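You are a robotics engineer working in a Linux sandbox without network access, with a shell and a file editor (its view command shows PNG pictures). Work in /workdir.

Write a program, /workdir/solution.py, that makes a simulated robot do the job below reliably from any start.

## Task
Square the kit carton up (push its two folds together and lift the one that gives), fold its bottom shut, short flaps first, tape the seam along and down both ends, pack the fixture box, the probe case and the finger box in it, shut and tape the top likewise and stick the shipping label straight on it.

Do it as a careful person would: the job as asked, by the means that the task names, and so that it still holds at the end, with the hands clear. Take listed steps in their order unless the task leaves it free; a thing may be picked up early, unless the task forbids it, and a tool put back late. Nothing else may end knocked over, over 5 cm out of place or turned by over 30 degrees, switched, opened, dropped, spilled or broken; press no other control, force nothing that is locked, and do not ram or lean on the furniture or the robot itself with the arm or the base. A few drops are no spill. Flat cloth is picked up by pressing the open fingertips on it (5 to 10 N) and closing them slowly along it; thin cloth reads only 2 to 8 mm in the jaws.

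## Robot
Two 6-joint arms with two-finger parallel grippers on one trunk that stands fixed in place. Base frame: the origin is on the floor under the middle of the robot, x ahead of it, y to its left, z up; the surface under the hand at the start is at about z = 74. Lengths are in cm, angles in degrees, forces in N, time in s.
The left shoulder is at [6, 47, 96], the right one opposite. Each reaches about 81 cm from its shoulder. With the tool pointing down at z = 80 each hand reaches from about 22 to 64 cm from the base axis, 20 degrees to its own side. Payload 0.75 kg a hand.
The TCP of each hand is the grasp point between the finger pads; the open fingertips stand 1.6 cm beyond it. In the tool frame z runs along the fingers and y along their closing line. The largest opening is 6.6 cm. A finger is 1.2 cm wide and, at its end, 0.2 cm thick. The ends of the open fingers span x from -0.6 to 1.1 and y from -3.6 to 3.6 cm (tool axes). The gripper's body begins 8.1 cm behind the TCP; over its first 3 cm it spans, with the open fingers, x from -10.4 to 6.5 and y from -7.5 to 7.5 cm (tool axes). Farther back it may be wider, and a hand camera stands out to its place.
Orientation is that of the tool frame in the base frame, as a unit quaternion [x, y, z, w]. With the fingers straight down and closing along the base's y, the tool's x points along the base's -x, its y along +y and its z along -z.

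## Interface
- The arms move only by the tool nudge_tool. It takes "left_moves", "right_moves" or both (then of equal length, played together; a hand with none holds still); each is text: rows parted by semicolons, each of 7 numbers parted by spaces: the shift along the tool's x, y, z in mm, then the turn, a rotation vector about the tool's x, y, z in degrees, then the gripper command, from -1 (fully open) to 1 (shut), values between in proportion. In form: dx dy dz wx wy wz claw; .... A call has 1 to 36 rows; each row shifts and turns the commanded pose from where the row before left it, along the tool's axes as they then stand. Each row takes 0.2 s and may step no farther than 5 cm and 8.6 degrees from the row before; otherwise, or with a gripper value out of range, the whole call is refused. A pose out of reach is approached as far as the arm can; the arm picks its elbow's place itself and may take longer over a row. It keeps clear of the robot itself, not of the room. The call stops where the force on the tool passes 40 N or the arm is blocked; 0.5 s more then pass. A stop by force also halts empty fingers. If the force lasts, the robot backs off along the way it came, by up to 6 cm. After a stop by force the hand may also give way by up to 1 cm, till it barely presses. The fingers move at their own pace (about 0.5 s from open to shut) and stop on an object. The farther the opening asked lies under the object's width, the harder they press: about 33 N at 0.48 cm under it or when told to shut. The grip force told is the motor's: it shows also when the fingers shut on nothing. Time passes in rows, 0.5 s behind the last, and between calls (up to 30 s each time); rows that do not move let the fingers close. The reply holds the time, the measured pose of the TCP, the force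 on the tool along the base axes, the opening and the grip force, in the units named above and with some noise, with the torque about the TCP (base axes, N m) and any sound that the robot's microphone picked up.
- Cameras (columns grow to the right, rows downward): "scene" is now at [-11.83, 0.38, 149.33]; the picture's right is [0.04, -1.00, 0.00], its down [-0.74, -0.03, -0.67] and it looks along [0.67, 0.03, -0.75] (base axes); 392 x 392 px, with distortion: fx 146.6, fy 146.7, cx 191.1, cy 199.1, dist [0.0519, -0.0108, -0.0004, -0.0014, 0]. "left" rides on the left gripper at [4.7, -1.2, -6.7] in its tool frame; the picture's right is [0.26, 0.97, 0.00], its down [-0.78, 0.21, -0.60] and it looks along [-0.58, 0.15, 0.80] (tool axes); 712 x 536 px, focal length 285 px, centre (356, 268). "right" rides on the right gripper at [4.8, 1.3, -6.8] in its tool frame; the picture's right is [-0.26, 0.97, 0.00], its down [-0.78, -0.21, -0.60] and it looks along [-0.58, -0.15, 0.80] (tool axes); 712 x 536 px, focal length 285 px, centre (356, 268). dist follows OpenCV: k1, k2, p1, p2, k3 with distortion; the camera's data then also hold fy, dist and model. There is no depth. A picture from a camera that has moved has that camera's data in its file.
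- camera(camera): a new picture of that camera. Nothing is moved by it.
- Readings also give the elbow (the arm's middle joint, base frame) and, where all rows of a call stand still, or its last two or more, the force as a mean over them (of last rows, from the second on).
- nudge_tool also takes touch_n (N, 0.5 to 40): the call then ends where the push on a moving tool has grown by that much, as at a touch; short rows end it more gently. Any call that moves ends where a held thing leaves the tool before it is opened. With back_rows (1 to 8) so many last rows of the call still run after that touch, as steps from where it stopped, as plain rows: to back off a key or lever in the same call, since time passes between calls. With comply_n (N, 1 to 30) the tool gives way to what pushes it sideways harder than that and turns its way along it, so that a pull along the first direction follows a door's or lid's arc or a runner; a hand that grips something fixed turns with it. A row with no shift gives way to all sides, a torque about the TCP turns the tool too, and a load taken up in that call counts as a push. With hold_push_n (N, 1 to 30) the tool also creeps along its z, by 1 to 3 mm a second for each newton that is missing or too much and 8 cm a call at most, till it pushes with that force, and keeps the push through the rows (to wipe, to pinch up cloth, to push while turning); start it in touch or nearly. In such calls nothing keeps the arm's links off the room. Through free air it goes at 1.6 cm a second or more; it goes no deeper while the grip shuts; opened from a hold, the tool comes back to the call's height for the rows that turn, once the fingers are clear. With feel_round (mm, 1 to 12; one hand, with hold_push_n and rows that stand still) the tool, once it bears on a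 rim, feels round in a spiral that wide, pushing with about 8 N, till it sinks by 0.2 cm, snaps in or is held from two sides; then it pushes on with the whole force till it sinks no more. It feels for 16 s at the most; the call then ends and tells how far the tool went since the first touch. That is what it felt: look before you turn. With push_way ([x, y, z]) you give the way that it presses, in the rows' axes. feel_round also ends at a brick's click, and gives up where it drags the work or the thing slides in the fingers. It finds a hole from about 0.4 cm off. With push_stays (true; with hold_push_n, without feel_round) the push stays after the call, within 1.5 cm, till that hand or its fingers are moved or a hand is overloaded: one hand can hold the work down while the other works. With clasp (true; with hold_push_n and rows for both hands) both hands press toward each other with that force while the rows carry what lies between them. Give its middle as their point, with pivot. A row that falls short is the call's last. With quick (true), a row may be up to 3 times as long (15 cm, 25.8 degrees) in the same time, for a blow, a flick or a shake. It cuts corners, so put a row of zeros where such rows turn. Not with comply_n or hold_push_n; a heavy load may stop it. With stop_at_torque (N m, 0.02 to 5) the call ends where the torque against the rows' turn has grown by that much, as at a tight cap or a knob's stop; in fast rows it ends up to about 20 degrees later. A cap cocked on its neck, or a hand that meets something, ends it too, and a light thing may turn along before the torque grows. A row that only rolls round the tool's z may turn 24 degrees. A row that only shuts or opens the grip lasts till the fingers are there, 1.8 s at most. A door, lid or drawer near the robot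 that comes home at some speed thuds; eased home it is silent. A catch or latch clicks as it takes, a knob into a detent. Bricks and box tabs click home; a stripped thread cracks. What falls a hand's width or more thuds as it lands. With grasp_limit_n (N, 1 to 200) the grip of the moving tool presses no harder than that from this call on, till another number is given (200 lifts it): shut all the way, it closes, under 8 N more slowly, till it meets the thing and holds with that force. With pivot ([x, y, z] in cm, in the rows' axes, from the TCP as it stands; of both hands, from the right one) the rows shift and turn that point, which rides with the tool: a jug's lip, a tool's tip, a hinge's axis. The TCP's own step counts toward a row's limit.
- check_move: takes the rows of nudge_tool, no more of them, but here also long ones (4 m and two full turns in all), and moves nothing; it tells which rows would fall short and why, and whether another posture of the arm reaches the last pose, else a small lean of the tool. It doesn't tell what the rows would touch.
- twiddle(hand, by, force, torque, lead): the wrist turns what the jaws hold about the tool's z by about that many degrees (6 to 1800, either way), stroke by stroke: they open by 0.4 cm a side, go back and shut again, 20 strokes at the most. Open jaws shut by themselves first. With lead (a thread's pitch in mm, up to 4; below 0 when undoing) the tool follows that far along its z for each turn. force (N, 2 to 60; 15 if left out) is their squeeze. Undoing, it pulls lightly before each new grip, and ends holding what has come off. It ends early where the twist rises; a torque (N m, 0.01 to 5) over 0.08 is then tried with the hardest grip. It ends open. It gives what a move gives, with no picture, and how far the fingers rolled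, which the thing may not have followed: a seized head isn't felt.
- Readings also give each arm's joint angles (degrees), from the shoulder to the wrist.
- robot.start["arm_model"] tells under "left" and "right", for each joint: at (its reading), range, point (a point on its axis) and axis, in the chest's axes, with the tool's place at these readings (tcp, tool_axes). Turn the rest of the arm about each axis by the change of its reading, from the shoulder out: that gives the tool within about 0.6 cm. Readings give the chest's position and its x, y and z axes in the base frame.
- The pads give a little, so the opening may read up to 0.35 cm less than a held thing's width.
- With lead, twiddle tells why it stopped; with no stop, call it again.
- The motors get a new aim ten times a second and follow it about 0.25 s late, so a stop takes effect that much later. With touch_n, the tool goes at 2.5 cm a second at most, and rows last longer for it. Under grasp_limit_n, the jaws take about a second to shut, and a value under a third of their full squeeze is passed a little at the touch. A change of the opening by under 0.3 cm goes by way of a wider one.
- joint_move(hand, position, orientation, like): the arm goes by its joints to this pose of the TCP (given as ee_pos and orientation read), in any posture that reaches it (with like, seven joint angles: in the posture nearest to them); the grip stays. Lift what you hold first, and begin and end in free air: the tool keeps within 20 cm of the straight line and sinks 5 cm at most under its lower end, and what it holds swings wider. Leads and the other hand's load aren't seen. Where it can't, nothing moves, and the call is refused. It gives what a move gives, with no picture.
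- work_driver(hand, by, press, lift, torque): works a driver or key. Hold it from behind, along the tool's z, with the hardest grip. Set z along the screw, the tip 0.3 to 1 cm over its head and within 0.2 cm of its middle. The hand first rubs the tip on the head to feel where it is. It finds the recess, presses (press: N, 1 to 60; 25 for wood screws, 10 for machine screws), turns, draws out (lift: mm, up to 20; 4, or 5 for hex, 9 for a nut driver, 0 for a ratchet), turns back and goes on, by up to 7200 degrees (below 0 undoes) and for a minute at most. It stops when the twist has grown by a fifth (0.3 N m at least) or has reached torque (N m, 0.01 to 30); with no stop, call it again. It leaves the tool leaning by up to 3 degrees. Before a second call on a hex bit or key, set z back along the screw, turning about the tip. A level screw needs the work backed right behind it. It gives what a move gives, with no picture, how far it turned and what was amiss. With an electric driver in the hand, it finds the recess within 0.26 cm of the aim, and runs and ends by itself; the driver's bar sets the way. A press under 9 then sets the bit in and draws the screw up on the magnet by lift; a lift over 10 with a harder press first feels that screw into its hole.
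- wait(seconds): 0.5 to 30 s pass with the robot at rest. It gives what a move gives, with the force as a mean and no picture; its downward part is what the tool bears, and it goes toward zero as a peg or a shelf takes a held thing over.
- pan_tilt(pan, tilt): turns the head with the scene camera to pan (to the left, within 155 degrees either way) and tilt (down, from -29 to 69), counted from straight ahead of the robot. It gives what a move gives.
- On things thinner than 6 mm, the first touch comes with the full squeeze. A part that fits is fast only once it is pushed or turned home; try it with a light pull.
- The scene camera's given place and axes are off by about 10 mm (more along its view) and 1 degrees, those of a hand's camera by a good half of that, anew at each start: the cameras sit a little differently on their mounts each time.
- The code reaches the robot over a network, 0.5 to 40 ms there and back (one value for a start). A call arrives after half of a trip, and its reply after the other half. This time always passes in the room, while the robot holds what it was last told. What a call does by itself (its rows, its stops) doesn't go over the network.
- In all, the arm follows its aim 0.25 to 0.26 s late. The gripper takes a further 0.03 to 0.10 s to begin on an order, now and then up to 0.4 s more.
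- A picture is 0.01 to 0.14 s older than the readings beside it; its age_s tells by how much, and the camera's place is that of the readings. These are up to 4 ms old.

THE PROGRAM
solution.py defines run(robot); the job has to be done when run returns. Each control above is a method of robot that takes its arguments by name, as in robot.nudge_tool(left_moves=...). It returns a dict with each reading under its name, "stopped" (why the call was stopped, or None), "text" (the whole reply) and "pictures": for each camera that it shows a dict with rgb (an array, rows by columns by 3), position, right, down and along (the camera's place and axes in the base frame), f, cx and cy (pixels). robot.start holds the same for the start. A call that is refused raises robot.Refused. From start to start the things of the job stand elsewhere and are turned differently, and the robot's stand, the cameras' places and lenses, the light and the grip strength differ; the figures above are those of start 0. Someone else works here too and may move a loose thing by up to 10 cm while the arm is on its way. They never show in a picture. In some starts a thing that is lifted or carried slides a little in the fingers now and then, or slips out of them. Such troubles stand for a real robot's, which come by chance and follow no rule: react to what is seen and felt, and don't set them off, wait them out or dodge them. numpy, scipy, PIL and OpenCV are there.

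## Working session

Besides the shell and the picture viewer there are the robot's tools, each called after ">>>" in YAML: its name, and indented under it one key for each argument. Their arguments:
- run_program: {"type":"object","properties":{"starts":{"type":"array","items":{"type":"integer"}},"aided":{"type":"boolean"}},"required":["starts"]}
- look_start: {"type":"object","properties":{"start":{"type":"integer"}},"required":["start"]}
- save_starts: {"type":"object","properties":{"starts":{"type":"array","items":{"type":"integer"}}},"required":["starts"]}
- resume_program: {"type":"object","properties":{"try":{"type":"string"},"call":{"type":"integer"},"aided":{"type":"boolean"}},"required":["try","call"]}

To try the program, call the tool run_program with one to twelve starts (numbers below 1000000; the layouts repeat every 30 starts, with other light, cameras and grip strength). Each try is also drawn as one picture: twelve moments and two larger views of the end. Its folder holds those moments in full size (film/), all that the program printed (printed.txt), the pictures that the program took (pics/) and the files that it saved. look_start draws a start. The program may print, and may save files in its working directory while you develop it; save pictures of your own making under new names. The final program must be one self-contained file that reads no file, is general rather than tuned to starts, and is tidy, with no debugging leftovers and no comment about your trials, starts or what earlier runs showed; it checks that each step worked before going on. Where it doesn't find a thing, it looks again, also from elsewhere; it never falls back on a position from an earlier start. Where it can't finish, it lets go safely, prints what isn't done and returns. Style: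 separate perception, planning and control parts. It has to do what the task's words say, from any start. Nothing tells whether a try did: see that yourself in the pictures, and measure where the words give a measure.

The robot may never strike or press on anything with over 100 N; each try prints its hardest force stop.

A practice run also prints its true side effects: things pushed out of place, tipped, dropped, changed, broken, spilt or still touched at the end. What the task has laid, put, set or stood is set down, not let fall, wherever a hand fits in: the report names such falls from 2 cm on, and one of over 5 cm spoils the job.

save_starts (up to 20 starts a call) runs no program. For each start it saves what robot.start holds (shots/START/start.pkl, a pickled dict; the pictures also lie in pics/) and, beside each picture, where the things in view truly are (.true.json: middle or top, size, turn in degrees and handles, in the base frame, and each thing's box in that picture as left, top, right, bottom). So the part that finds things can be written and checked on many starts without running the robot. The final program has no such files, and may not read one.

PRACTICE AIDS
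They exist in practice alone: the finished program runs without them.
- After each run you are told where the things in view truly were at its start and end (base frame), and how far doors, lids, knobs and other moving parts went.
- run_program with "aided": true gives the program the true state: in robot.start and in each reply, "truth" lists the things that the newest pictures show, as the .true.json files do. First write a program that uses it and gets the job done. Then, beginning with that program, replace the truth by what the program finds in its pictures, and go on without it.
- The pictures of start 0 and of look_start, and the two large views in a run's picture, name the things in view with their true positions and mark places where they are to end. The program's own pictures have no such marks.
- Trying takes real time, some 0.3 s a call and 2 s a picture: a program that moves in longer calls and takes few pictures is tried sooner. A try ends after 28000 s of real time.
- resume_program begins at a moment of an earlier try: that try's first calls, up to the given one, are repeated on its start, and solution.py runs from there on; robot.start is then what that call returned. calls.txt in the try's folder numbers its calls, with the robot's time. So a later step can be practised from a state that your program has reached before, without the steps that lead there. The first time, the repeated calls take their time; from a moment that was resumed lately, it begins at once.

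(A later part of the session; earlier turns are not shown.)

>>> run_program:
  starts: [31,87,40,42,52,54]

```text
start 31: the program ran to its end; ended at 1137 s after 669 calls; force stops 0; side effects: none; picture: runs/092_start31/film.png
truly, at the start (base frame, cm): kit carton middle [43.0, 3.5, 74.2], turned -90.0 degrees; fixture box middle [30.1, 26.3, 76.2], turned 98.0 degrees; kit carton inside top [38.5, 3.5, 82.8], turned -90.0 degrees; probe case middle [63.9, 19.1, 75.4], turned -93.0 degrees; finger box middle [35.7, -32.4, 75.7], turned -115.0 degrees; shipping label middle [50.7, 30.0, 81.5], turned -88.0 degrees; kit carton back bottom flap middle [33.6, -13.5, 75.2], turned to 0.0 degrees (shut 90.0, open 0.0); kit carton front bottom flap middle [33.6, 3.5, 74.2], turned to 0.0 degrees (shut 90.0, open 0.0); kit carton left bottom flap middle [34.0, 7.0, 74.9], turned to 0.0 degrees (shut 90.0, open 0.0); label feeder middle [53.3, 30.1, 77.7], turned -88.0 degrees; kit carton left wall middle [43.0, 7.0, 74.9], turned to 2.0 degrees (shut 90.0, open 0.0); kit carton back wall middle [43.0, -13.5, 75.2], turned to 178.0 degrees (shut 90.0, open 0.0); kit carton left top flap middle [52.0, 7.0, 74.9], turned to 0.0 degrees (shut 90.0, open 0.0); kit carton front top flap middle [52.4, 3.5, 74.2], turned to 0.0 degrees (shut 90.0, open 0.0); kit carton back top flap middle [52.4, -13.5, 75.2], turned to 0.0 degrees (shut 90.0, open 0.0)
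truly, at the end (base frame, cm): kit carton middle [49.0, -3.6, 79.2], turned -77.0 degrees; shipping label middle [36.9, -7.1, 84.5], turned -167.0 degrees; kit carton right top flap middle [42.3, -13.6, 83.9], turned to 90.6 degrees (shut 90.0, open 0.0); kit carton right wall middle [43.4, -17.8, 79.2], turned to 87.7 degrees (shut 90.0, open 0.0); kit carton back top flap middle [36.4, -7.3, 84.3], turned to 90.0 degrees (shut 90.0, open 0.0); kit carton back wall middle [32.2, -8.3, 79.2], turned to 92.3 degrees (shut 90.0, open 0.0); kit carton left wall middle [37.8, 5.9, 79.2], turned to 87.7 degrees (shut 90.0, open 0.0); kit carton front top flap middle [44.8, -4.6, 84.3], turned to 90.3 degrees (shut 90.0, open 0.0); label feeder middle [53.3, 30.1, 77.7], turned -88.0 degrees; kit carton left top flap middle [39.0, 1.8, 83.9], turned to 90.6 degrees (shut 90.0, open 0.0); red tape gun middle [60.2, -38.8, 76.9], turned -4.0 degrees
truly, parts that move: kit carton back bottom flap turns from 90 (shut) to 0 (open) degrees: 0 at the start, -5.9 to 90.3 on the way, 90 at the end; kit carton front bottom flap turns from 90 (shut) to 0 (open) degrees: 0 at the start, -1.4 to 90.4 on the way, 90 at the end; kit carton left bottom flap turns from 90 (shut) to 0 (open) degrees: 0 at the start, 0 to 172 on the way, 89.8 at the end; kit carton left wall turns from 90 (shut) to 0 (open) degrees: 2 at the start, 2 to 92.1 on the way, 87.7 at the end; kit carton back wall turns from 90 (shut) to 0 (open) degrees: 178 at the start, 87.9 to 178 on the way, 92.3 at the end; kit carton left top flap turns from 90 (shut) to 0 (open) degrees: 0 at the start, 0 to 172 on the way, 90.6 at the end; kit carton front top flap turns from 90 (shut) to 0 (open) degrees: 0 at the start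, -36.2 to 90.3 on the way, 90.3 at the end; kit carton back top flap turns from 90 (shut) to 0 (open) degrees: 0 at the start, -35.5 to 90.3 on the way, 90 at the end
The carton is packed, taped and labelled.

start 87: the program ran to its end; ended at 1127 s after 625 calls; force stops 0; side effects: none; picture: runs/092_start87/film.png
truly, at the start (base frame, cm): kit carton middle [43.0, 8.5, 74.2], turned -90.0 degrees; fixture box middle [32.5, 40.1, 76.2], turned -88.0 degrees; kit carton inside top [38.5, 8.5, 82.8], turned -90.0 degrees; probe case middle [43.5, 34.1, 75.4], turned -82.0 degrees; finger box middle [28.0, -37.7, 75.7], turned -84.0 degrees; shipping label middle [54.0, 36.3, 81.5], turned -105.0 degrees; kit carton back bottom flap middle [33.6, -8.5, 75.2], turned to 0.0 degrees (shut 90.0, open 0.0); kit carton front bottom flap middle [33.6, 8.5, 74.2], turned to 0.0 degrees (shut 90.0, open 0.0); kit carton left bottom flap middle [34.0, 12.0, 74.9], turned to 0.0 degrees (shut 90.0, open 0.0); kit carton back wall middle [43.0, -8.5, 75.2], turned to 178.0 degrees (shut 90.0, open 0.0); kit carton left wall middle [43.0, 12.0, 74.9], turned to 2.0 degrees (shut 90.0, open 0.0); label feeder middle [56.5, 35.6, 77.7], turned -105.0 degrees; kit carton back top flap middle [52.4, -8.5, 75.2], turned to 0.0 degrees (shut 90.0, open 0.0); kit carton front top flap middle [52.4, 8.5, 74.2], turned to 0.0 degrees (shut 90.0, open 0.0); kit carton left top flap middle [52.0, 12.0, 74.9], turned to 0.0 degrees (shut 90.0, open 0.0)
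truly, at the end (base frame, cm): kit carton middle [48.9, -4.6, 79.2], turned -79.0 degrees; shipping label middle [36.2, -7.8, 84.5], turned -169.0 degrees; kit carton right top flap middle [41.9, -14.4, 83.8], turned to 91.1 degrees (shut 90.0, open 0.0); kit carton right wall middle [42.9, -18.6, 79.2], turned to 87.7 degrees (shut 90.0, open 0.0); kit carton back top flap middle [36.3, -7.8, 84.3], turned to 90.0 degrees (shut 90.0, open 0.0); kit carton back wall middle [32.0, -8.7, 79.2], turned to 92.3 degrees (shut 90.0, open 0.0); kit carton left wall middle [38.1, 5.3, 79.2], turned to 87.7 degrees (shut 90.0, open 0.0); kit carton front top flap middle [44.7, -5.5, 84.3], turned to 90.3 degrees (shut 90.0, open 0.0); kit carton left top flap middle [39.1, 1.1, 83.8], turned to 91.5 degrees (shut 90.0, open 0.0); label feeder middle [56.5, 35.6, 77.7], turned -105.0 degrees; red tape gun middle [53.4, -38.7, 76.9], turned 13.0 degrees
truly, parts that move: kit carton back bottom flap turns from 90 (shut) to 0 (open) degrees: 0 at the start, -5 to 90.3 on the way, 90 at the end; kit carton front bottom flap turns from 90 (shut) to 0 (open) degrees: 0 at the start, -1.4 to 90.4 on the way, 90 at the end; kit carton left bottom flap turns from 90 (shut) to 0 (open) degrees: 0 at the start, 0 to 172 on the way, 89.8 at the end; kit carton back wall turns from 90 (shut) to 0 (open) degrees: 178 at the start, 87.9 to 178 on the way, 92.3 at the end; kit carton left wall turns from 90 (shut) to 0 (open) degrees: 2 at the start, 2 to 92.1 on the way, 87.7 at the end; kit carton back top flap turns from 90 (shut) to 0 (open) degrees: 0 at the start, -37.4 to 90.3 on the way, 90 at the end; kit carton front top flap turns from 90 (shut) to 0 (open) degrees: 0 at the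 start, -36.7 to 90.3 on the way, 90.3 at the end; kit carton left top flap turns from 90 (shut) to 0 (open) degrees: 0 at the start, 0 to 172 on the way, 91.5 at the end
The carton is packed, taped and labelled.

start 40: the program ran to its end; ended at 1197 s after 702 calls; force stops 0; side effects: none; picture: runs/092_start40/film.png
truly, at the start (base frame, cm): kit carton middle [39.9, 7.1, 74.2], turned -91.0 degrees; fixture box middle [35.8, 29.2, 76.2], turned 106.0 degrees; kit carton inside top [35.5, 7.2, 82.8], turned -91.0 degrees; probe case middle [33.3, 42.1, 75.4], turned -151.0 degrees; finger box middle [31.8, -29.6, 75.7], turned -83.0 degrees; shipping label middle [59.4, 30.9, 81.5], turned -99.0 degrees; kit carton back bottom flap middle [30.2, -9.7, 75.2], turned to 0.0 degrees (shut 90.0, open 0.0); kit carton back wall middle [39.6, -9.9, 75.2], turned to 178.0 degrees (shut 90.0, open 0.0); kit carton back top flap middle [49.0, -10.1, 75.2], turned to 0.0 degrees (shut 90.0, open 0.0); kit carton front bottom flap middle [30.6, 7.3, 74.2], turned to 0.0 degrees (shut 90.0, open 0.0); label feeder middle [62.0, 30.5, 77.7], turned -99.0 degrees; kit carton left wall middle [40.0, 10.6, 74.9], turned to 2.0 degrees (shut 90.0, open 0.0); kit carton left bottom flap middle [31.0, 10.8, 74.9], turned to 0.0 degrees (shut 90.0, open 0.0); kit carton left top flap middle [49.0, 10.4, 74.9], turned to 0.0 degrees (shut 90.0, open 0.0); kit carton front top flap middle [49.3, 6.9, 74.2], turned to 0.0 degrees (shut 90.0, open 0.0); leaflet middle [71.6, -1.6, 87.3], turned -87.0 degrees
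truly, at the end (base frame, cm): kit carton middle [49.5, -3.6, 79.2], turned -77.0 degrees; shipping label middle [37.2, -7.0, 84.5], turned -167.0 degrees; kit carton right top flap middle [42.7, -13.6, 83.9], turned to 90.5 degrees (shut 90.0, open 0.0); kit carton right wall middle [43.8, -17.7, 79.2], turned to 87.8 degrees (shut 90.0, open 0.0); kit carton back top flap middle [36.9, -7.1, 84.3], turned to 90.0 degrees (shut 90.0, open 0.0); kit carton back wall middle [32.7, -8.1, 79.2], turned to 92.2 degrees (shut 90.0, open 0.0); kit carton left wall middle [38.4, 6.0, 79.2], turned to 87.8 degrees (shut 90.0, open 0.0); kit carton front top flap middle [45.3, -4.6, 84.3], turned to 90.3 degrees (shut 90.0, open 0.0); kit carton left top flap middle [39.5, 1.8, 83.8], turned to 90.9 degrees (shut 90.0, open 0.0); red tape gun middle [51.0, -39.1, 76.9], turned 12.0 degrees; label feeder middle [62.0, 30.5, 77.7], turned -99.0 degrees
truly, parts that move: kit carton back bottom flap turns from 90 (shut) to 0 (open) degrees: 0 at the start, -4 to 90.3 on the way, 90 at the end; kit carton back wall turns from 90 (shut) to 0 (open) degrees: 178 at the start, 87.9 to 178 on the way, 92.2 at the end; kit carton back top flap turns from 90 (shut) to 0 (open) degrees: 0 at the start, -35.2 to 90.3 on the way, 90 at the end; kit carton front bottom flap turns from 90 (shut) to 0 (open) degrees: 0 at the start, -1.4 to 90.4 on the way, 90 at the end; kit carton left wall turns from 90 (shut) to 0 (open) degrees: 2 at the start, 2 to 92.1 on the way, 87.8 at the end; kit carton left bottom flap turns from 90 (shut) to 0 (open) degrees: 0 at the start, 0 to 172 on the way, 89.8 at the end; kit carton left top flap turns from 90 (shut) to 0 (open) degrees: 0 at the start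, 0 to 172 on the way, 90.9 at the end; kit carton front top flap turns from 90 (shut) to 0 (open) degrees: 0 at the start, -35.8 to 90.3 on the way, 90.3 at the end
Trying to pack the finger box: the finger box isn't in the jaws.
Trying to shut and tape the top: the tape isn't seen all along the seam and on both ends.
The carton is packed, taped and labelled.

start 42: the program ran to its end; ended at 1116 s after 598 calls; force stops 0; side effects: none; picture: runs/092_start42/film.png
truly, at the start (base frame, cm): kit carton middle [48.0, -1.5, 74.2], turned -90.0 degrees; fixture box middle [39.3, 33.2, 76.2], turned 90.0 degrees; kit carton inside top [43.5, -1.5, 82.8], turned -90.0 degrees; probe case middle [48.1, 24.8, 75.4], turned -85.0 degrees; finger box middle [39.5, -42.3, 75.7], turned -85.0 degrees; shipping label middle [63.4, 25.6, 81.5], turned -68.0 degrees; kit carton back bottom flap middle [38.6, -18.5, 75.2], turned to 0.0 degrees (shut 90.0, open 0.0); kit carton front bottom flap middle [38.6, -1.5, 74.2], turned to 0.0 degrees (shut 90.0, open 0.0); kit carton left bottom flap middle [39.0, 2.0, 74.9], turned to 0.0 degrees (shut 90.0, open 0.0); kit carton back wall middle [48.0, -18.5, 75.2], turned to 178.0 degrees (shut 90.0, open 0.0); kit carton left wall middle [48.0, 2.0, 74.9], turned to 2.0 degrees (shut 90.0, open 0.0); kit carton back top flap middle [57.4, -18.5, 75.2], turned to 0.0 degrees (shut 90.0, open 0.0); kit carton left top flap middle [57.0, 2.0, 74.9], turned to 0.0 degrees (shut 90.0, open 0.0); kit carton front top flap middle [57.4, -1.5, 74.2], turned to 0.0 degrees (shut 90.0, open 0.0)
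truly, at the end (base frame, cm): kit carton middle [49.6, -3.6, 79.2], turned -77.0 degrees; shipping label middle [36.8, -7.3, 84.5], turned -168.0 degrees; kit carton right top flap middle [42.8, -13.6, 83.8], turned to 90.9 degrees (shut 90.0, open 0.0); kit carton right wall middle [43.9, -17.7, 79.2], turned to 87.7 degrees (shut 90.0, open 0.0); kit carton back top flap middle [37.0, -7.2, 84.3], turned to 90.0 degrees (shut 90.0, open 0.0); kit carton back wall middle [32.8, -8.1, 79.2], turned to 92.3 degrees (shut 90.0, open 0.0); kit carton front top flap middle [45.4, -4.6, 84.3], turned to 90.3 degrees (shut 90.0, open 0.0); kit carton left wall middle [38.4, 6.0, 79.2], turned to 87.7 degrees (shut 90.0, open 0.0); kit carton left top flap middle [39.6, 1.8, 83.8], turned to 91.0 degrees (shut 90.0, open 0.0); red tape gun middle [48.8, -45.2, 76.9], turned 18.0 degrees; label feeder middle [65.8, 26.6, 77.7], turned -68.0 degrees
truly, parts that move: kit carton back bottom flap turns from 90 (shut) to 0 (open) degrees: 0 at the start, -5 to 90.3 on the way, 90 at the end; kit carton front bottom flap turns from 90 (shut) to 0 (open) degrees: 0 at the start, -1.4 to 90.4 on the way, 90.1 at the end; kit carton left bottom flap turns from 90 (shut) to 0 (open) degrees: 0 at the start, 0 to 172 on the way, 89.8 at the end; kit carton back wall turns from 90 (shut) to 0 (open) degrees: 178 at the start, 87.9 to 178 on the way, 92.3 at the end; kit carton left wall turns from 90 (shut) to 0 (open) degrees: 2 at the start, 2 to 92.1 on the way, 87.7 at the end; kit carton back top flap turns from 90 (shut) to 0 (open) degrees: 0 at the start, -34.9 to 90.3 on the way, 90 at the end; kit carton left top flap turns from 90 (shut) to 0 (open) degrees: 0 at the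 start, 0 to 172 on the way, 91 at the end; kit carton front top flap turns from 90 (shut) to 0 (open) degrees: 0 at the start, -35.8 to 90.3 on the way, 90.3 at the end
The carton is packed, taped and labelled.

start 52: the program ran to its end; ended at 1062 s after 606 calls; force stops 0; side effects: none; picture: runs/092_start52/film.png
truly, at the start (base frame, cm): fixture box middle [37.9, 34.3, 76.2], turned -69.0 degrees; kit carton inside top [43.5, 3.5, 82.8], turned -90.0 degrees; probe case middle [50.9, 22.6, 75.4], turned -11.0 degrees; finger box middle [37.1, -34.5, 75.7], turned -65.0 degrees; shipping label middle [64.2, 26.8, 81.5], turned -107.0 degrees; kit carton back bottom flap middle [38.6, -13.5, 75.2], turned to 0.0 degrees (shut 90.0, open 0.0); kit carton front bottom flap middle [38.6, 3.5, 74.2], turned to 0.0 degrees (shut 90.0, open 0.0); kit carton left bottom flap middle [39.0, 7.0, 74.9], turned to 0.0 degrees (shut 90.0, open 0.0); kit carton back wall middle [48.0, -13.5, 75.2], turned to 178.0 degrees (shut 90.0, open 0.0); kit carton left wall middle [48.0, 7.0, 74.9], turned to 2.0 degrees (shut 90.0, open 0.0); kit carton back top flap middle [57.4, -13.5, 75.2], turned to 0.0 degrees (shut 90.0, open 0.0); kit carton front top flap middle [57.4, 3.5, 74.2], turned to 0.0 degrees (shut 90.0, open 0.0); kit carton left top flap middle [57.0, 7.0, 74.9], turned to 0.0 degrees (shut 90.0, open 0.0); red tape gun middle [49.0, -39.1, 76.9], turned -2.0 degrees
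truly, at the end (base frame, cm): kit carton middle [49.2, -4.0, 79.2], turned -77.0 degrees; shipping label middle [36.8, -7.7, 84.5], turned -168.0 degrees; kit carton right top flap middle [42.3, -13.9, 83.8], turned to 91.0 degrees (shut 90.0, open 0.0); kit carton right wall middle [43.4, -18.1, 79.2], turned to 87.7 degrees (shut 90.0, open 0.0); kit carton back top flap middle [36.6, -7.4, 84.3], turned to 90.1 degrees (shut 90.0, open 0.0); kit carton back wall middle [32.4, -8.4, 79.2], turned to 92.3 degrees (shut 90.0, open 0.0); kit carton left wall middle [38.1, 5.7, 79.2], turned to 87.7 degrees (shut 90.0, open 0.0); kit carton front top flap middle [45.0, -4.9, 84.3], turned to 90.3 degrees (shut 90.0, open 0.0); red tape gun middle [49.2, -39.7, 76.9], turned -3.0 degrees; kit carton left top flap middle [39.2, 1.5, 83.8], turned to 90.9 degrees (shut 90.0, open 0.0); label feeder middle [66.7, 26.0, 77.7], turned -107.0 degrees
truly, parts that move: kit carton back bottom flap turns from 90 (shut) to 0 (open) degrees: 0 at the start, -5.6 to 90.3 on the way, 90 at the end; kit carton front bottom flap turns from 90 (shut) to 0 (open) degrees: 0 at the start, -1.4 to 90.4 on the way, 90.1 at the end; kit carton left bottom flap turns from 90 (shut) to 0 (open) degrees: 0 at the start, 0 to 172 on the way, 89.8 at the end; kit carton back wall turns from 90 (shut) to 0 (open) degrees: 178 at the start, 87.9 to 178 on the way, 92.3 at the end; kit carton left wall turns from 90 (shut) to 0 (open) degrees: 2 at the start, 2 to 92.1 on the way, 87.7 at the end; kit carton back top flap turns from 90 (shut) to 0 (open) degrees: 0 at the start, -37.2 to 90.3 on the way, 90.1 at the end; kit carton front top flap turns from 90 (shut) to 0 (open) degrees: 0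 at the start, -31.5 to 90.3 on the way, 90.3 at the end; kit carton left top flap turns from 90 (shut) to 0 (open) degrees: 0 at the start, 0 to 172 on the way, 90.9 at the end
The carton is packed, taped and labelled.

start 54: the program ran to its end; ended at 1187 s after 730 calls; force stops 0; side effects: none; picture: runs/092_start54/film.png
truly, at the start (base frame, cm): kit carton middle [43.0, 8.5, 74.2], turned -90.0 degrees; fixture box middle [30.2, 32.1, 76.2], turned 148.0 degrees; kit carton inside top [38.5, 8.5, 82.8], turned -90.0 degrees; probe case middle [42.7, 33.0, 75.4], turned 119.0 degrees; finger box middle [31.2, -29.8, 75.7], turned -89.0 degrees; shipping label middle [58.1, 28.0, 81.5], turned -109.0 degrees; kit carton back bottom flap middle [33.6, -8.5, 75.2], turned to 0.0 degrees (shut 90.0, open 0.0); kit carton left bottom flap middle [34.0, 12.0, 74.9], turned to 0.0 degrees (shut 90.0, open 0.0); kit carton left wall middle [43.0, 12.0, 74.9], turned to 2.0 degrees (shut 90.0, open 0.0); kit carton back wall middle [43.0, -8.5, 75.2], turned to 178.0 degrees (shut 90.0, open 0.0); kit carton front bottom flap middle [33.6, 8.5, 74.2], turned to 0.0 degrees (shut 90.0, open 0.0); label feeder middle [60.6, 27.2, 77.7], turned -109.0 degrees; kit carton left top flap middle [52.0, 12.0, 74.9], turned to 0.0 degrees (shut 90.0, open 0.0); kit carton back top flap middle [52.4, -8.5, 75.2], turned to 0.0 degrees (shut 90.0, open 0.0); kit carton front top flap middle [52.4, 8.5, 74.2], turned to 0.0 degrees (shut 90.0, open 0.0)
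truly, at the end (base frame, cm): kit carton middle [50.1, -3.9, 79.2], turned -77.0 degrees; shipping label middle [37.9, -7.2, 84.5], turned -167.0 degrees; kit carton right top flap middle [43.3, -13.9, 83.9], turned to 90.4 degrees (shut 90.0, open 0.0); kit carton right wall middle [44.4, -18.0, 79.2], turned to 87.7 degrees (shut 90.0, open 0.0); kit carton back top flap middle [37.5, -7.5, 84.3], turned to 90.0 degrees (shut 90.0, open 0.0); kit carton back wall middle [33.3, -8.4, 79.2], turned to 92.3 degrees (shut 90.0, open 0.0); kit carton front top flap middle [45.8, -4.9, 84.3], turned to 90.3 degrees (shut 90.0, open 0.0); kit carton left wall middle [38.9, 5.7, 79.2], turned to 87.7 degrees (shut 90.0, open 0.0); kit carton left top flap middle [40.1, 1.5, 83.8], turned to 91.0 degrees (shut 90.0, open 0.0); red tape gun middle [53.2, -33.8, 76.9], turned 0.0 degrees; label feeder middle [60.6, 27.2, 77.7], turned -109.0 degrees
truly, parts that move: kit carton back bottom flap turns from 90 (shut) to 0 (open) degrees: 0 at the start, -6 to 90.3 on the way, 90 at the end; kit carton left bottom flap turns from 90 (shut) to 0 (open) degrees: 0 at the start, 0 to 172 on the way, 89.8 at the end; kit carton left wall turns from 90 (shut) to 0 (open) degrees: 2 at the start, 2 to 92.1 on the way, 87.7 at the end; kit carton back wall turns from 90 (shut) to 0 (open) degrees: 178 at the start, 87.9 to 178 on the way, 92.3 at the end; kit carton front bottom flap turns from 90 (shut) to 0 (open) degrees: 0 at the start, -1.4 to 90.4 on the way, 90 at the end; kit carton left top flap turns from 90 (shut) to 0 (open) degrees: 0 at the start, 0 to 172 on the way, 91 at the end; kit carton back top flap turns from 90 (shut) to 0 (open) degrees: 0 at the start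, -37.3 to 90.3 on the way, 90 at the end; kit carton front top flap turns from 90 (shut) to 0 (open) degrees: 0 at the start, -35.5 to 90.3 on the way, 90.3 at the end
Trying to pack the fixture box: the fixture box doesn't lie in its place.
The carton is packed, taped and labelled.
```

```bash
cd /workdir; cmp solution.py v/final_b.py && echo same; cat ends.py; python3 ends.py runs/092_start{31,87,40,42,52,54}; ls runs/092_start40 runs/092_start40/film; tail -5 runs/092_start40/calls.txt | cut -c1-150
```

```text
same
import sys,glob,cv2,numpy as np
rows=[]
for r in sys.argv[1:]:
    P=sorted(glob.glob(r+'/pics/*.png'),key=lambda f:int(f.split('/')[-1].split('_')[0]))
    L=[f for f in P if f.endswith('left.png')];R=[f for f in P if f.endswith('right.png')]
    ims=[cv2.resize(cv2.imread(f)[::-1,::-1],None,fx=.6,fy=.6,interpolation=cv2.INTER_AREA) for f in (L[-1],R[-1])]
    e=cv2.imread(r+'/film.png')[600:1000,120:520];e=cv2.imread(sorted(glob.glob(r+'/film/*'))[-1]);h,w=e.shape[:2]
    e=cv2.resize(e[int(h*.27):int(h*.62),int(w*.25):int(w*.8)],(500,ims[0].shape[0]),interpolation=cv2.INTER_CUBIC)
    row=np.hstack(ims+[e]);cv2.putText(row,r.split('start')[-1],(4,20),0,.7,(0,255,255),2);rows.append(row)
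cv2.imwrite('/workdir/v/a.png',np.vstack(rows))
runs/092_start40:
calls.txt
film
film.png
pics
printed.txt
solution.py

runs/092_start40/film:
00_0s.png
01_58s.png
02_132s.png
03_195s.png
04_280s.png
05_509s.png
06_570s.png
07_687s.png
08_758s.png
09_884s.png
10_1134s.png
11_1197s.png
698 1193.1 s nudge_tool
699 1194.0 s nudge_tool
700 1195.0 s nudge_tool
701 1195.9 s nudge_tool
702 1196.8 s nudge_tool
```

View /workdir/v/a.png

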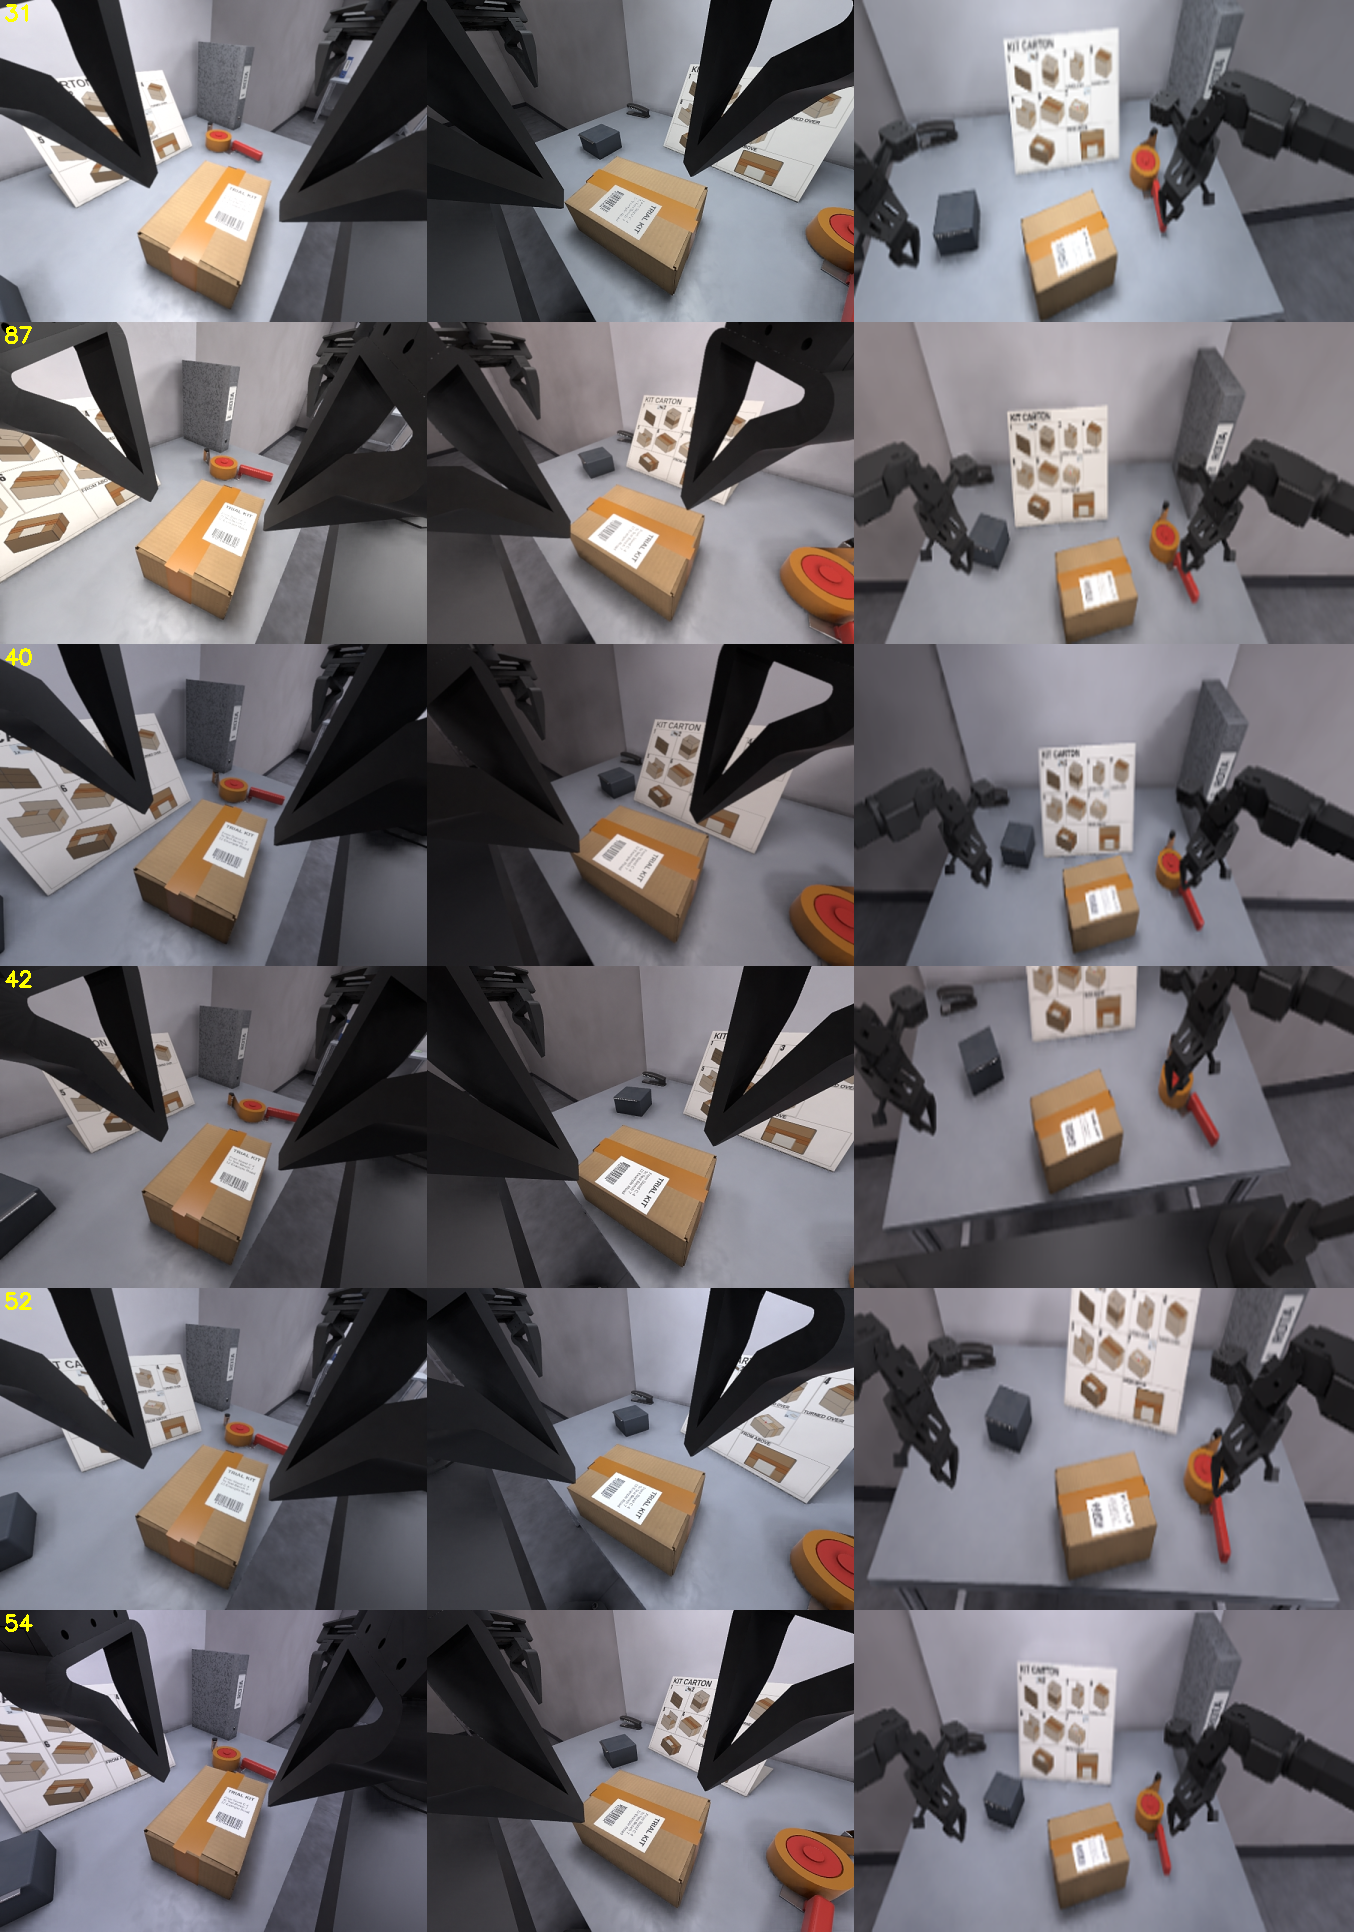

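>>> run_program:
  starts: [33,37,44,55]

```text
start 33: the program ran to its end; ended at 1120 s after 649 calls; force stops 0; side effects: none; picture: runs/093_start33/film.png
truly, at the start (base frame, cm): kit carton middle [48.0, 3.5, 74.2], turned -90.0 degrees; fixture box middle [37.4, 35.9, 76.2], turned -64.0 degrees; kit carton inside top [43.5, 3.5, 82.8], turned -90.0 degrees; probe case middle [51.0, 30.9, 75.4], turned 86.0 degrees; finger box middle [36.3, -34.0, 75.7], turned -88.0 degrees; shipping label middle [62.3, 26.9, 81.5], turned -125.0 degrees; kit carton left bottom flap middle [39.0, 7.0, 74.9], turned to 0.0 degrees (shut 90.0, open 0.0); kit carton left wall middle [48.0, 7.0, 74.9], turned to 2.0 degrees (shut 90.0, open 0.0); kit carton front bottom flap middle [38.6, 3.5, 74.2], turned to 0.0 degrees (shut 90.0, open 0.0); kit carton back bottom flap middle [38.6, -13.5, 75.2], turned to 0.0 degrees (shut 90.0, open 0.0); kit carton left top flap middle [57.0, 7.0, 74.9], turned to 0.0 degrees (shut 90.0, open 0.0); label feeder middle [64.4, 25.4, 77.7], turned -125.0 degrees; kit carton back wall middle [48.0, -13.5, 75.2], turned to 178.0 degrees (shut 90.0, open 0.0); kit carton front top flap middle [57.4, 3.5, 74.2], turned to 0.0 degrees (shut 90.0, open 0.0); kit carton back top flap middle [57.4, -13.5, 75.2], turned to 0.0 degrees (shut 90.0, open 0.0)
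truly, at the end (base frame, cm): kit carton middle [49.4, -4.3, 79.2], turned -77.0 degrees; shipping label middle [36.8, -7.7, 84.5], turned -167.0 degrees; kit carton right top flap middle [42.6, -14.2, 83.8], turned to 91.2 degrees (shut 90.0, open 0.0); kit carton right wall middle [43.7, -18.4, 79.2], turned to 87.7 degrees (shut 90.0, open 0.0); kit carton back top flap middle [36.9, -7.8, 84.3], turned to 90.0 degrees (shut 90.0, open 0.0); kit carton back wall middle [32.6, -8.7, 79.2], turned to 92.3 degrees (shut 90.0, open 0.0); kit carton front top flap middle [45.2, -5.2, 84.3], turned to 90.3 degrees (shut 90.0, open 0.0); kit carton left wall middle [38.4, 5.4, 79.2], turned to 87.7 degrees (shut 90.0, open 0.0); kit carton left top flap middle [39.5, 1.2, 83.9], turned to 90.5 degrees (shut 90.0, open 0.0); red tape gun middle [55.3, -41.0, 76.9], turned -3.0 degrees; label feeder middle [64.4, 25.4, 77.7], turned -125.0 degrees
truly, parts that move: kit carton left bottom flap turns from 90 (shut) to 0 (open) degrees: 0 at the start, 0 to 172 on the way, 89.7 at the end; kit carton left wall turns from 90 (shut) to 0 (open) degrees: 2 at the start, 2 to 92.1 on the way, 87.7 at the end; kit carton front bottom flap turns from 90 (shut) to 0 (open) degrees: 0 at the start, -1.4 to 90.3 on the way, 90.1 at the end; kit carton back bottom flap turns from 90 (shut) to 0 (open) degrees: 0 at the start, -4.3 to 90.3 on the way, 90 at the end; kit carton left top flap turns from 90 (shut) to 0 (open) degrees: 0 at the start, 0 to 172 on the way, 90.5 at the end; kit carton back wall turns from 90 (shut) to 0 (open) degrees: 178 at the start, 87.9 to 178 on the way, 92.3 at the end; kit carton front top flap turns from 90 (shut) to 0 (open) degrees: 0 at the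 start, -32.8 to 90.3 on the way, 90.3 at the end; kit carton back top flap turns from 90 (shut) to 0 (open) degrees: 0 at the start, -38.5 to 90.3 on the way, 90 at the end
Trying to pack the probe case: the probe case isn't in the jaws.
The carton is packed, taped and labelled.

start 37: the program ran to its end; ended at 1171 s after 673 calls; force stops 0; side effects: none; picture: runs/093_start37/film.png
truly, at the start (base frame, cm): kit carton middle [50.5, 0.9, 74.2], turned -107.0 degrees; fixture box middle [37.4, 24.1, 76.2], turned 35.0 degrees; kit carton inside top [46.3, 2.2, 82.8], turned -107.0 degrees; probe case middle [49.2, 35.2, 75.4], turned 172.0 degrees; finger box middle [37.7, -31.3, 75.7], turned -65.0 degrees; shipping label middle [66.0, 27.9, 81.5], turned -69.0 degrees; kit carton back bottom flap middle [36.6, -12.6, 75.2], turned to 0.0 degrees (shut 90.0, open 0.0); kit carton left bottom flap middle [42.9, 6.9, 74.9], turned to 0.0 degrees (shut 90.0, open 0.0); kit carton back wall middle [45.6, -15.4, 75.2], turned to 178.0 degrees (shut 90.0, open 0.0); kit carton front bottom flap middle [41.6, 3.6, 74.2], turned to 0.0 degrees (shut 90.0, open 0.0); kit carton left wall middle [51.6, 4.3, 74.9], turned to 2.0 degrees (shut 90.0, open 0.0); kit carton back top flap middle [54.6, -18.1, 75.2], turned to 0.0 degrees (shut 90.0, open 0.0); kit carton left top flap middle [60.2, 1.7, 74.9], turned to 0.0 degrees (shut 90.0, open 0.0); kit carton front top flap middle [59.5, -1.8, 74.2], turned to 0.0 degrees (shut 90.0, open 0.0); label feeder middle [68.4, 28.9, 77.7], turned -69.0 degrees
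truly, at the end (base frame, cm): kit carton middle [48.9, -3.5, 79.2], turned -77.0 degrees; shipping label middle [36.3, -6.8, 84.5], turned -168.0 degrees; kit carton right top flap middle [42.2, -13.5, 83.9], turned to 90.7 degrees (shut 90.0, open 0.0); kit carton right wall middle [43.3, -17.7, 79.2], turned to 87.7 degrees (shut 90.0, open 0.0); kit carton back top flap middle [36.4, -7.1, 84.3], turned to 90.0 degrees (shut 90.0, open 0.0); kit carton back wall middle [32.2, -8.1, 79.2], turned to 92.3 degrees (shut 90.0, open 0.0); kit carton front top flap middle [44.7, -4.5, 84.3], turned to 90.3 degrees (shut 90.0, open 0.0); kit carton left wall middle [37.8, 6.1, 79.2], turned to 87.7 degrees (shut 90.0, open 0.0); kit carton left top flap middle [38.9, 1.9, 83.8], turned to 90.9 degrees (shut 90.0, open 0.0); red tape gun middle [62.7, -40.2, 76.9], turned 14.0 degrees
truly, parts that move: kit carton back bottom flap turns from 90 (shut) to 0 (open) degrees: 0 at the start, -4.1 to 90.3 on the way, 90 at the end; kit carton left bottom flap turns from 90 (shut) to 0 (open) degrees: 0 at the start, 0 to 172 on the way, 89.8 at the end; kit carton back wall turns from 90 (shut) to 0 (open) degrees: 178 at the start, 87.9 to 178 on the way, 92.3 at the end; kit carton front bottom flap turns from 90 (shut) to 0 (open) degrees: 0 at the start, -1.4 to 90.3 on the way, 90.1 at the end; kit carton left wall turns from 90 (shut) to 0 (open) degrees: 2 at the start, 2 to 92.1 on the way, 87.7 at the end; kit carton back top flap turns from 90 (shut) to 0 (open) degrees: 0 at the start, -36 to 90.3 on the way, 90 at the end; kit carton left top flap turns from 90 (shut) to 0 (open) degrees: 0 at the start, 0 to 172 on the way, 90.9 at the end; kit carton front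 top flap turns from 90 (shut) to 0 (open) degrees: 0 at the start, -36.5 to 90.3 on the way, 90.3 at the end
The carton is packed, taped and labelled.

start 44: the program ran to its end; ended at 1136 s after 673 calls; force stops 0; side effects: none; picture: runs/093_start44/film.png
truly, at the start (base frame, cm): kit carton middle [38.0, 3.5, 74.2], turned -90.0 degrees; fixture box middle [34.8, 24.9, 76.2], turned -106.0 degrees; kit carton inside top [33.5, 3.5, 82.8], turned -90.0 degrees; probe case middle [37.3, 39.2, 75.4], turned 66.0 degrees; finger box middle [27.7, -32.5, 75.7], turned -82.0 degrees; shipping label middle [53.7, 28.3, 81.5], turned -117.0 degrees; label feeder middle [56.1, 27.1, 77.7], turned -117.0 degrees; kit carton back bottom flap middle [28.6, -13.5, 75.2], turned to 0.0 degrees (shut 90.0, open 0.0); kit carton back wall middle [38.0, -13.5, 75.2], turned to 178.0 degrees (shut 90.0, open 0.0); kit carton front bottom flap middle [28.6, 3.5, 74.2], turned to 0.0 degrees (shut 90.0, open 0.0); kit carton left bottom flap middle [29.0, 7.0, 74.9], turned to 0.0 degrees (shut 90.0, open 0.0); kit carton left wall middle [38.0, 7.0, 74.9], turned to 2.0 degrees (shut 90.0, open 0.0); kit carton back top flap middle [47.4, -13.5, 75.2], turned to 0.0 degrees (shut 90.0, open 0.0); kit carton left top flap middle [47.0, 7.0, 74.9], turned to 0.0 degrees (shut 90.0, open 0.0); kit carton front top flap middle [47.4, 3.5, 74.2], turned to 0.0 degrees (shut 90.0, open 0.0)
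truly, at the end (base frame, cm): kit carton middle [49.9, -4.3, 79.2], turned -77.0 degrees; shipping label middle [37.5, -7.6, 84.5], turned -168.0 degrees; kit carton right top flap middle [43.0, -14.2, 83.9], turned to 90.6 degrees (shut 90.0, open 0.0); kit carton right wall middle [44.1, -18.4, 79.2], turned to 87.7 degrees (shut 90.0, open 0.0); kit carton back top flap middle [37.3, -7.8, 84.3], turned to 90.0 degrees (shut 90.0, open 0.0); kit carton back wall middle [33.1, -8.7, 79.2], turned to 92.3 degrees (shut 90.0, open 0.0); red tape gun middle [48.4, -37.2, 76.9], turned 6.0 degrees; kit carton left wall middle [38.8, 5.4, 79.2], turned to 87.7 degrees (shut 90.0, open 0.0); kit carton front top flap middle [45.6, -5.2, 84.3], turned to 90.3 degrees (shut 90.0, open 0.0); kit carton left top flap middle [39.9, 1.2, 83.9], turned to 90.7 degrees (shut 90.0, open 0.0); label feeder middle [56.1, 27.1, 77.7], turned -117.0 degrees
truly, parts that move: kit carton back bottom flap turns from 90 (shut) to 0 (open) degrees: 0 at the start, -6.6 to 90.3 on the way, 90 at the end; kit carton back wall turns from 90 (shut) to 0 (open) degrees: 178 at the start, 87.9 to 178 on the way, 92.3 at the end; kit carton front bottom flap turns from 90 (shut) to 0 (open) degrees: 0 at the start, -1.4 to 90.4 on the way, 90 at the end; kit carton left bottom flap turns from 90 (shut) to 0 (open) degrees: 0 at the start, 0 to 172 on the way, 89.8 at the end; kit carton left wall turns from 90 (shut) to 0 (open) degrees: 2 at the start, 2 to 92.1 on the way, 87.7 at the end; kit carton back top flap turns from 90 (shut) to 0 (open) degrees: 0 at the start, -37.7 to 90.3 on the way, 90 at the end; kit carton left top flap turns from 90 (shut) to 0 (open) degrees: 0 at the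 start, 0 to 172 on the way, 90.7 at the end; kit carton front top flap turns from 90 (shut) to 0 (open) degrees: 0 at the start, -32.5 to 90.3 on the way, 90.3 at the end
Trying to pack the fixture box: the fixture box has been moved.
The carton is packed, taped and labelled.

start 55: the program ran to its end; ended at 840 s after 576 calls; force stops 1, the hardest at 41 N; side effects: none; picture: runs/093_start55/film.png
truly, at the start (base frame, cm): kit carton middle [38.0, 3.5, 74.2], turned -90.0 degrees; fixture box middle [27.6, 34.0, 76.2], turned 169.0 degrees; kit carton inside top [33.5, 3.5, 82.8], turned -90.0 degrees; probe case middle [36.0, 24.8, 75.4], turned 174.0 degrees; finger box middle [24.4, -29.8, 75.7], turned -84.0 degrees; shipping label middle [53.1, 30.4, 81.5], turned -120.0 degrees; kit carton back wall middle [38.0, -13.5, 75.2], turned to 178.0 degrees (shut 90.0, open 0.0); kit carton back bottom flap middle [28.6, -13.5, 75.2], turned to 0.0 degrees (shut 90.0, open 0.0); kit carton front bottom flap middle [28.6, 3.5, 74.2], turned to 0.0 degrees (shut 90.0, open 0.0); kit carton back top flap middle [47.4, -13.5, 75.2], turned to 0.0 degrees (shut 90.0, open 0.0); kit carton left wall middle [38.0, 7.0, 74.9], turned to 2.0 degrees (shut 90.0, open 0.0); kit carton left bottom flap middle [29.0, 7.0, 74.9], turned to 0.0 degrees (shut 90.0, open 0.0); label feeder middle [55.4, 29.1, 77.7], turned -120.0 degrees; kit carton front top flap middle [47.4, 3.5, 74.2], turned to 0.0 degrees (shut 90.0, open 0.0); kit carton left top flap middle [47.0, 7.0, 74.9], turned to 0.0 degrees (shut 90.0, open 0.0); red tape gun middle [42.8, -33.9, 76.9], turned 18.0 degrees
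truly, at the end (base frame, cm): kit carton middle [29.9, 4.6, 87.6], turned -75.0 degrees; fixture box middle [27.6, 34.0, 76.2], turned 169.0 degrees; kit carton inside top [38.3, 6.9, 92.1], turned -75.0 degrees; probe case middle [36.0, 24.8, 75.4], turned 174.0 degrees; finger box middle [24.4, -29.8, 75.7], turned -84.0 degrees; shipping label middle [53.1, 30.4, 81.5], turned -120.0 degrees; kit carton left bottom flap middle [36.2, 14.1, 92.2], turned to 91.8 degrees (shut 90.0, open 0.0); kit carton left wall middle [35.2, 18.3, 87.6], turned to 87.7 degrees (shut 90.0, open 0.0); kit carton front bottom flap middle [31.4, 5.0, 96.8], turned to 20.5 degrees (shut 90.0, open 0.0); kit carton back bottom flap middle [43.8, 7.7, 95.7], turned to 46.7 degrees (shut 90.0, open 0.0); kit carton back wall middle [46.9, 8.5, 87.6], turned to 92.3 degrees (shut 90.0, open 0.0); kit carton right wall middle [41.6, -5.2, 87.6], turned to 87.7 degrees (shut 90.0, open 0.0); kit carton right bottom flap middle [40.6, -1.0, 92.2], turned to 91.1 degrees (shut 90.0, open 0.0); red tape gun middle [45.5, -35.7, 76.9], turned 7.0 degrees; kit carton front top flap middle [29.9, 4.6, 78.3], turned to -0.4 degrees (shut 90.0, open 0.0); label feeder middle [55.4, 29.1, 77.7], turned -120.0 degrees
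truly, parts that move: kit carton back wall turns from 90 (shut) to 0 (open) degrees: 178 at the start, 87.9 to 178 on the way, 92.3 at the end; kit carton back bottom flap turns from 90 (shut) to 0 (open) degrees: 0 at the start, -6.3 to 90.3 on the way, 46.7 at the end; kit carton front bottom flap turns from 90 (shut) to 0 (open) degrees: 0 at the start, -1.4 to 90.4 on the way, 20.5 at the end; kit carton back top flap turns from 90 (shut) to 0 (open) degrees: 0 at the start, 0 to 4.8 on the way, 1.1 at the end; kit carton left wall turns from 90 (shut) to 0 (open) degrees: 2 at the start, 2 to 92.1 on the way, 87.7 at the end; kit carton left bottom flap turns from 90 (shut) to 0 (open) degrees: 0 at the start, 0 to 172 on the way, 91.8 at the end; kit carton front top flap turns from 90 (shut) to 0 (open) degrees: 0 at the start, -3.1 to 5.6 on the way, -0.4 at the end; kit carton left top flap turns from 90 (shut) to 0 (open) degrees: 0 at the start, 0 to 0 on the way, -0 at the end
Trying to find the carton: the views of the flat carton don't agree.
Trying to shut and tape the bottom: a move was stopped (stopped in row 6 (left hand): the force on the tool passed its limit at 41 N (the readings are from after the stop); the commanded pose is now the measured one).
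Trying to shut and tape the bottom: the carton doesn't look as it should.
Trying to shut and tape the bottom: the carton doesn't look as it should.
Trying to shut and tape the bottom: the carton doesn't look as it should.
Trying to shut and tape the bottom: the carton doesn't look as it should.
Trying to shut and tape the bottom: the carton doesn't look as it should.
Trying to shut and tape the bottom: the carton doesn't look as it should.
Trying to shut and tape the bottom: the carton doesn't look as it should.
Not done: shut and tape the bottom; set the carton straight; turn it over; spread its flaps; pack the probe case; pack the finger box; pack the fixture box; fold the top's short flaps; shut and tape the top; set the carton straight; stick the label on; rub the label down; put the tape gun back; withdraw the hands.
```

```bash
cd /workdir; cmp solution.py v/final_b.py && echo same; python3 ends.py runs/093_start{33,37,44}; ls runs/093_start55/pics/*.png | sed 's/.*\///' | tr '\n' ' '; grep -n -i "stop" runs/093_start55/calls.txt | head -3 | cut -c1-200
```

```text
same
000_left.png 000_right.png 000_scene.png 004_scene.png 006_left.png 010_left.png 013_left.png 015_left.png 018_left.png 020_left.png 023_left.png 027_right.png 029_right.png 032_right.png 035_right.png 037_right.png 040_right.png 042_right.png 045_scene.png 059_scene.png 061_left.png 065_left.png 068_left.png 070_left.png 073_left.png 075_left.png 078_left.png 082_right.png 084_right.png 087_right.png 089_right.png 092_right.png 094_right.png 097_right.png 099_scene.png 111_scene.png 149_left.png 150_right.png 163_scene.png 178_left.png 179_right.png 186_scene.png 196_left.png 197_right.png 202_scene.png 211_right.png 218_scene.png 225_right.png 232_right.png 243_left.png 274_left.png 275_right.png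 283_scene.png 289_left.png 290_right.png 298_scene.png 303_left.png 304_right.png 311_scene.png 325_left.png 326_right.png 332_scene.png 337_left.png 338_right.png 345_scene.png 351_left.png 352_right.png 356_scene.png 368_left.png 369_right.png 376_scene.png 384_left.png 385_right.png 393_scene.png 399_left.png 400_right.png 406_scene.png 418_left.png 419_right.png 424_scene.png 432_left.png 433_right.png 440_scene.png 446_left.png 447_right.png 454_scene.png 468_left.png 469_right.png 477_scene.png 485_left.png 486_right.png 494_scene.png 499_left.png 500_right.png 504_scene.png 516_left.png 517_right.png 525_scene.png 531_left.png 532_right.png 540_scene.png 547_left.png 548_right.png 556_scene.png 567_left.png 568_right.png 576_scene.png 584_left.png 585_right.png 591_scene.png 598_left.png 599_right.png 606_scene.png 
```

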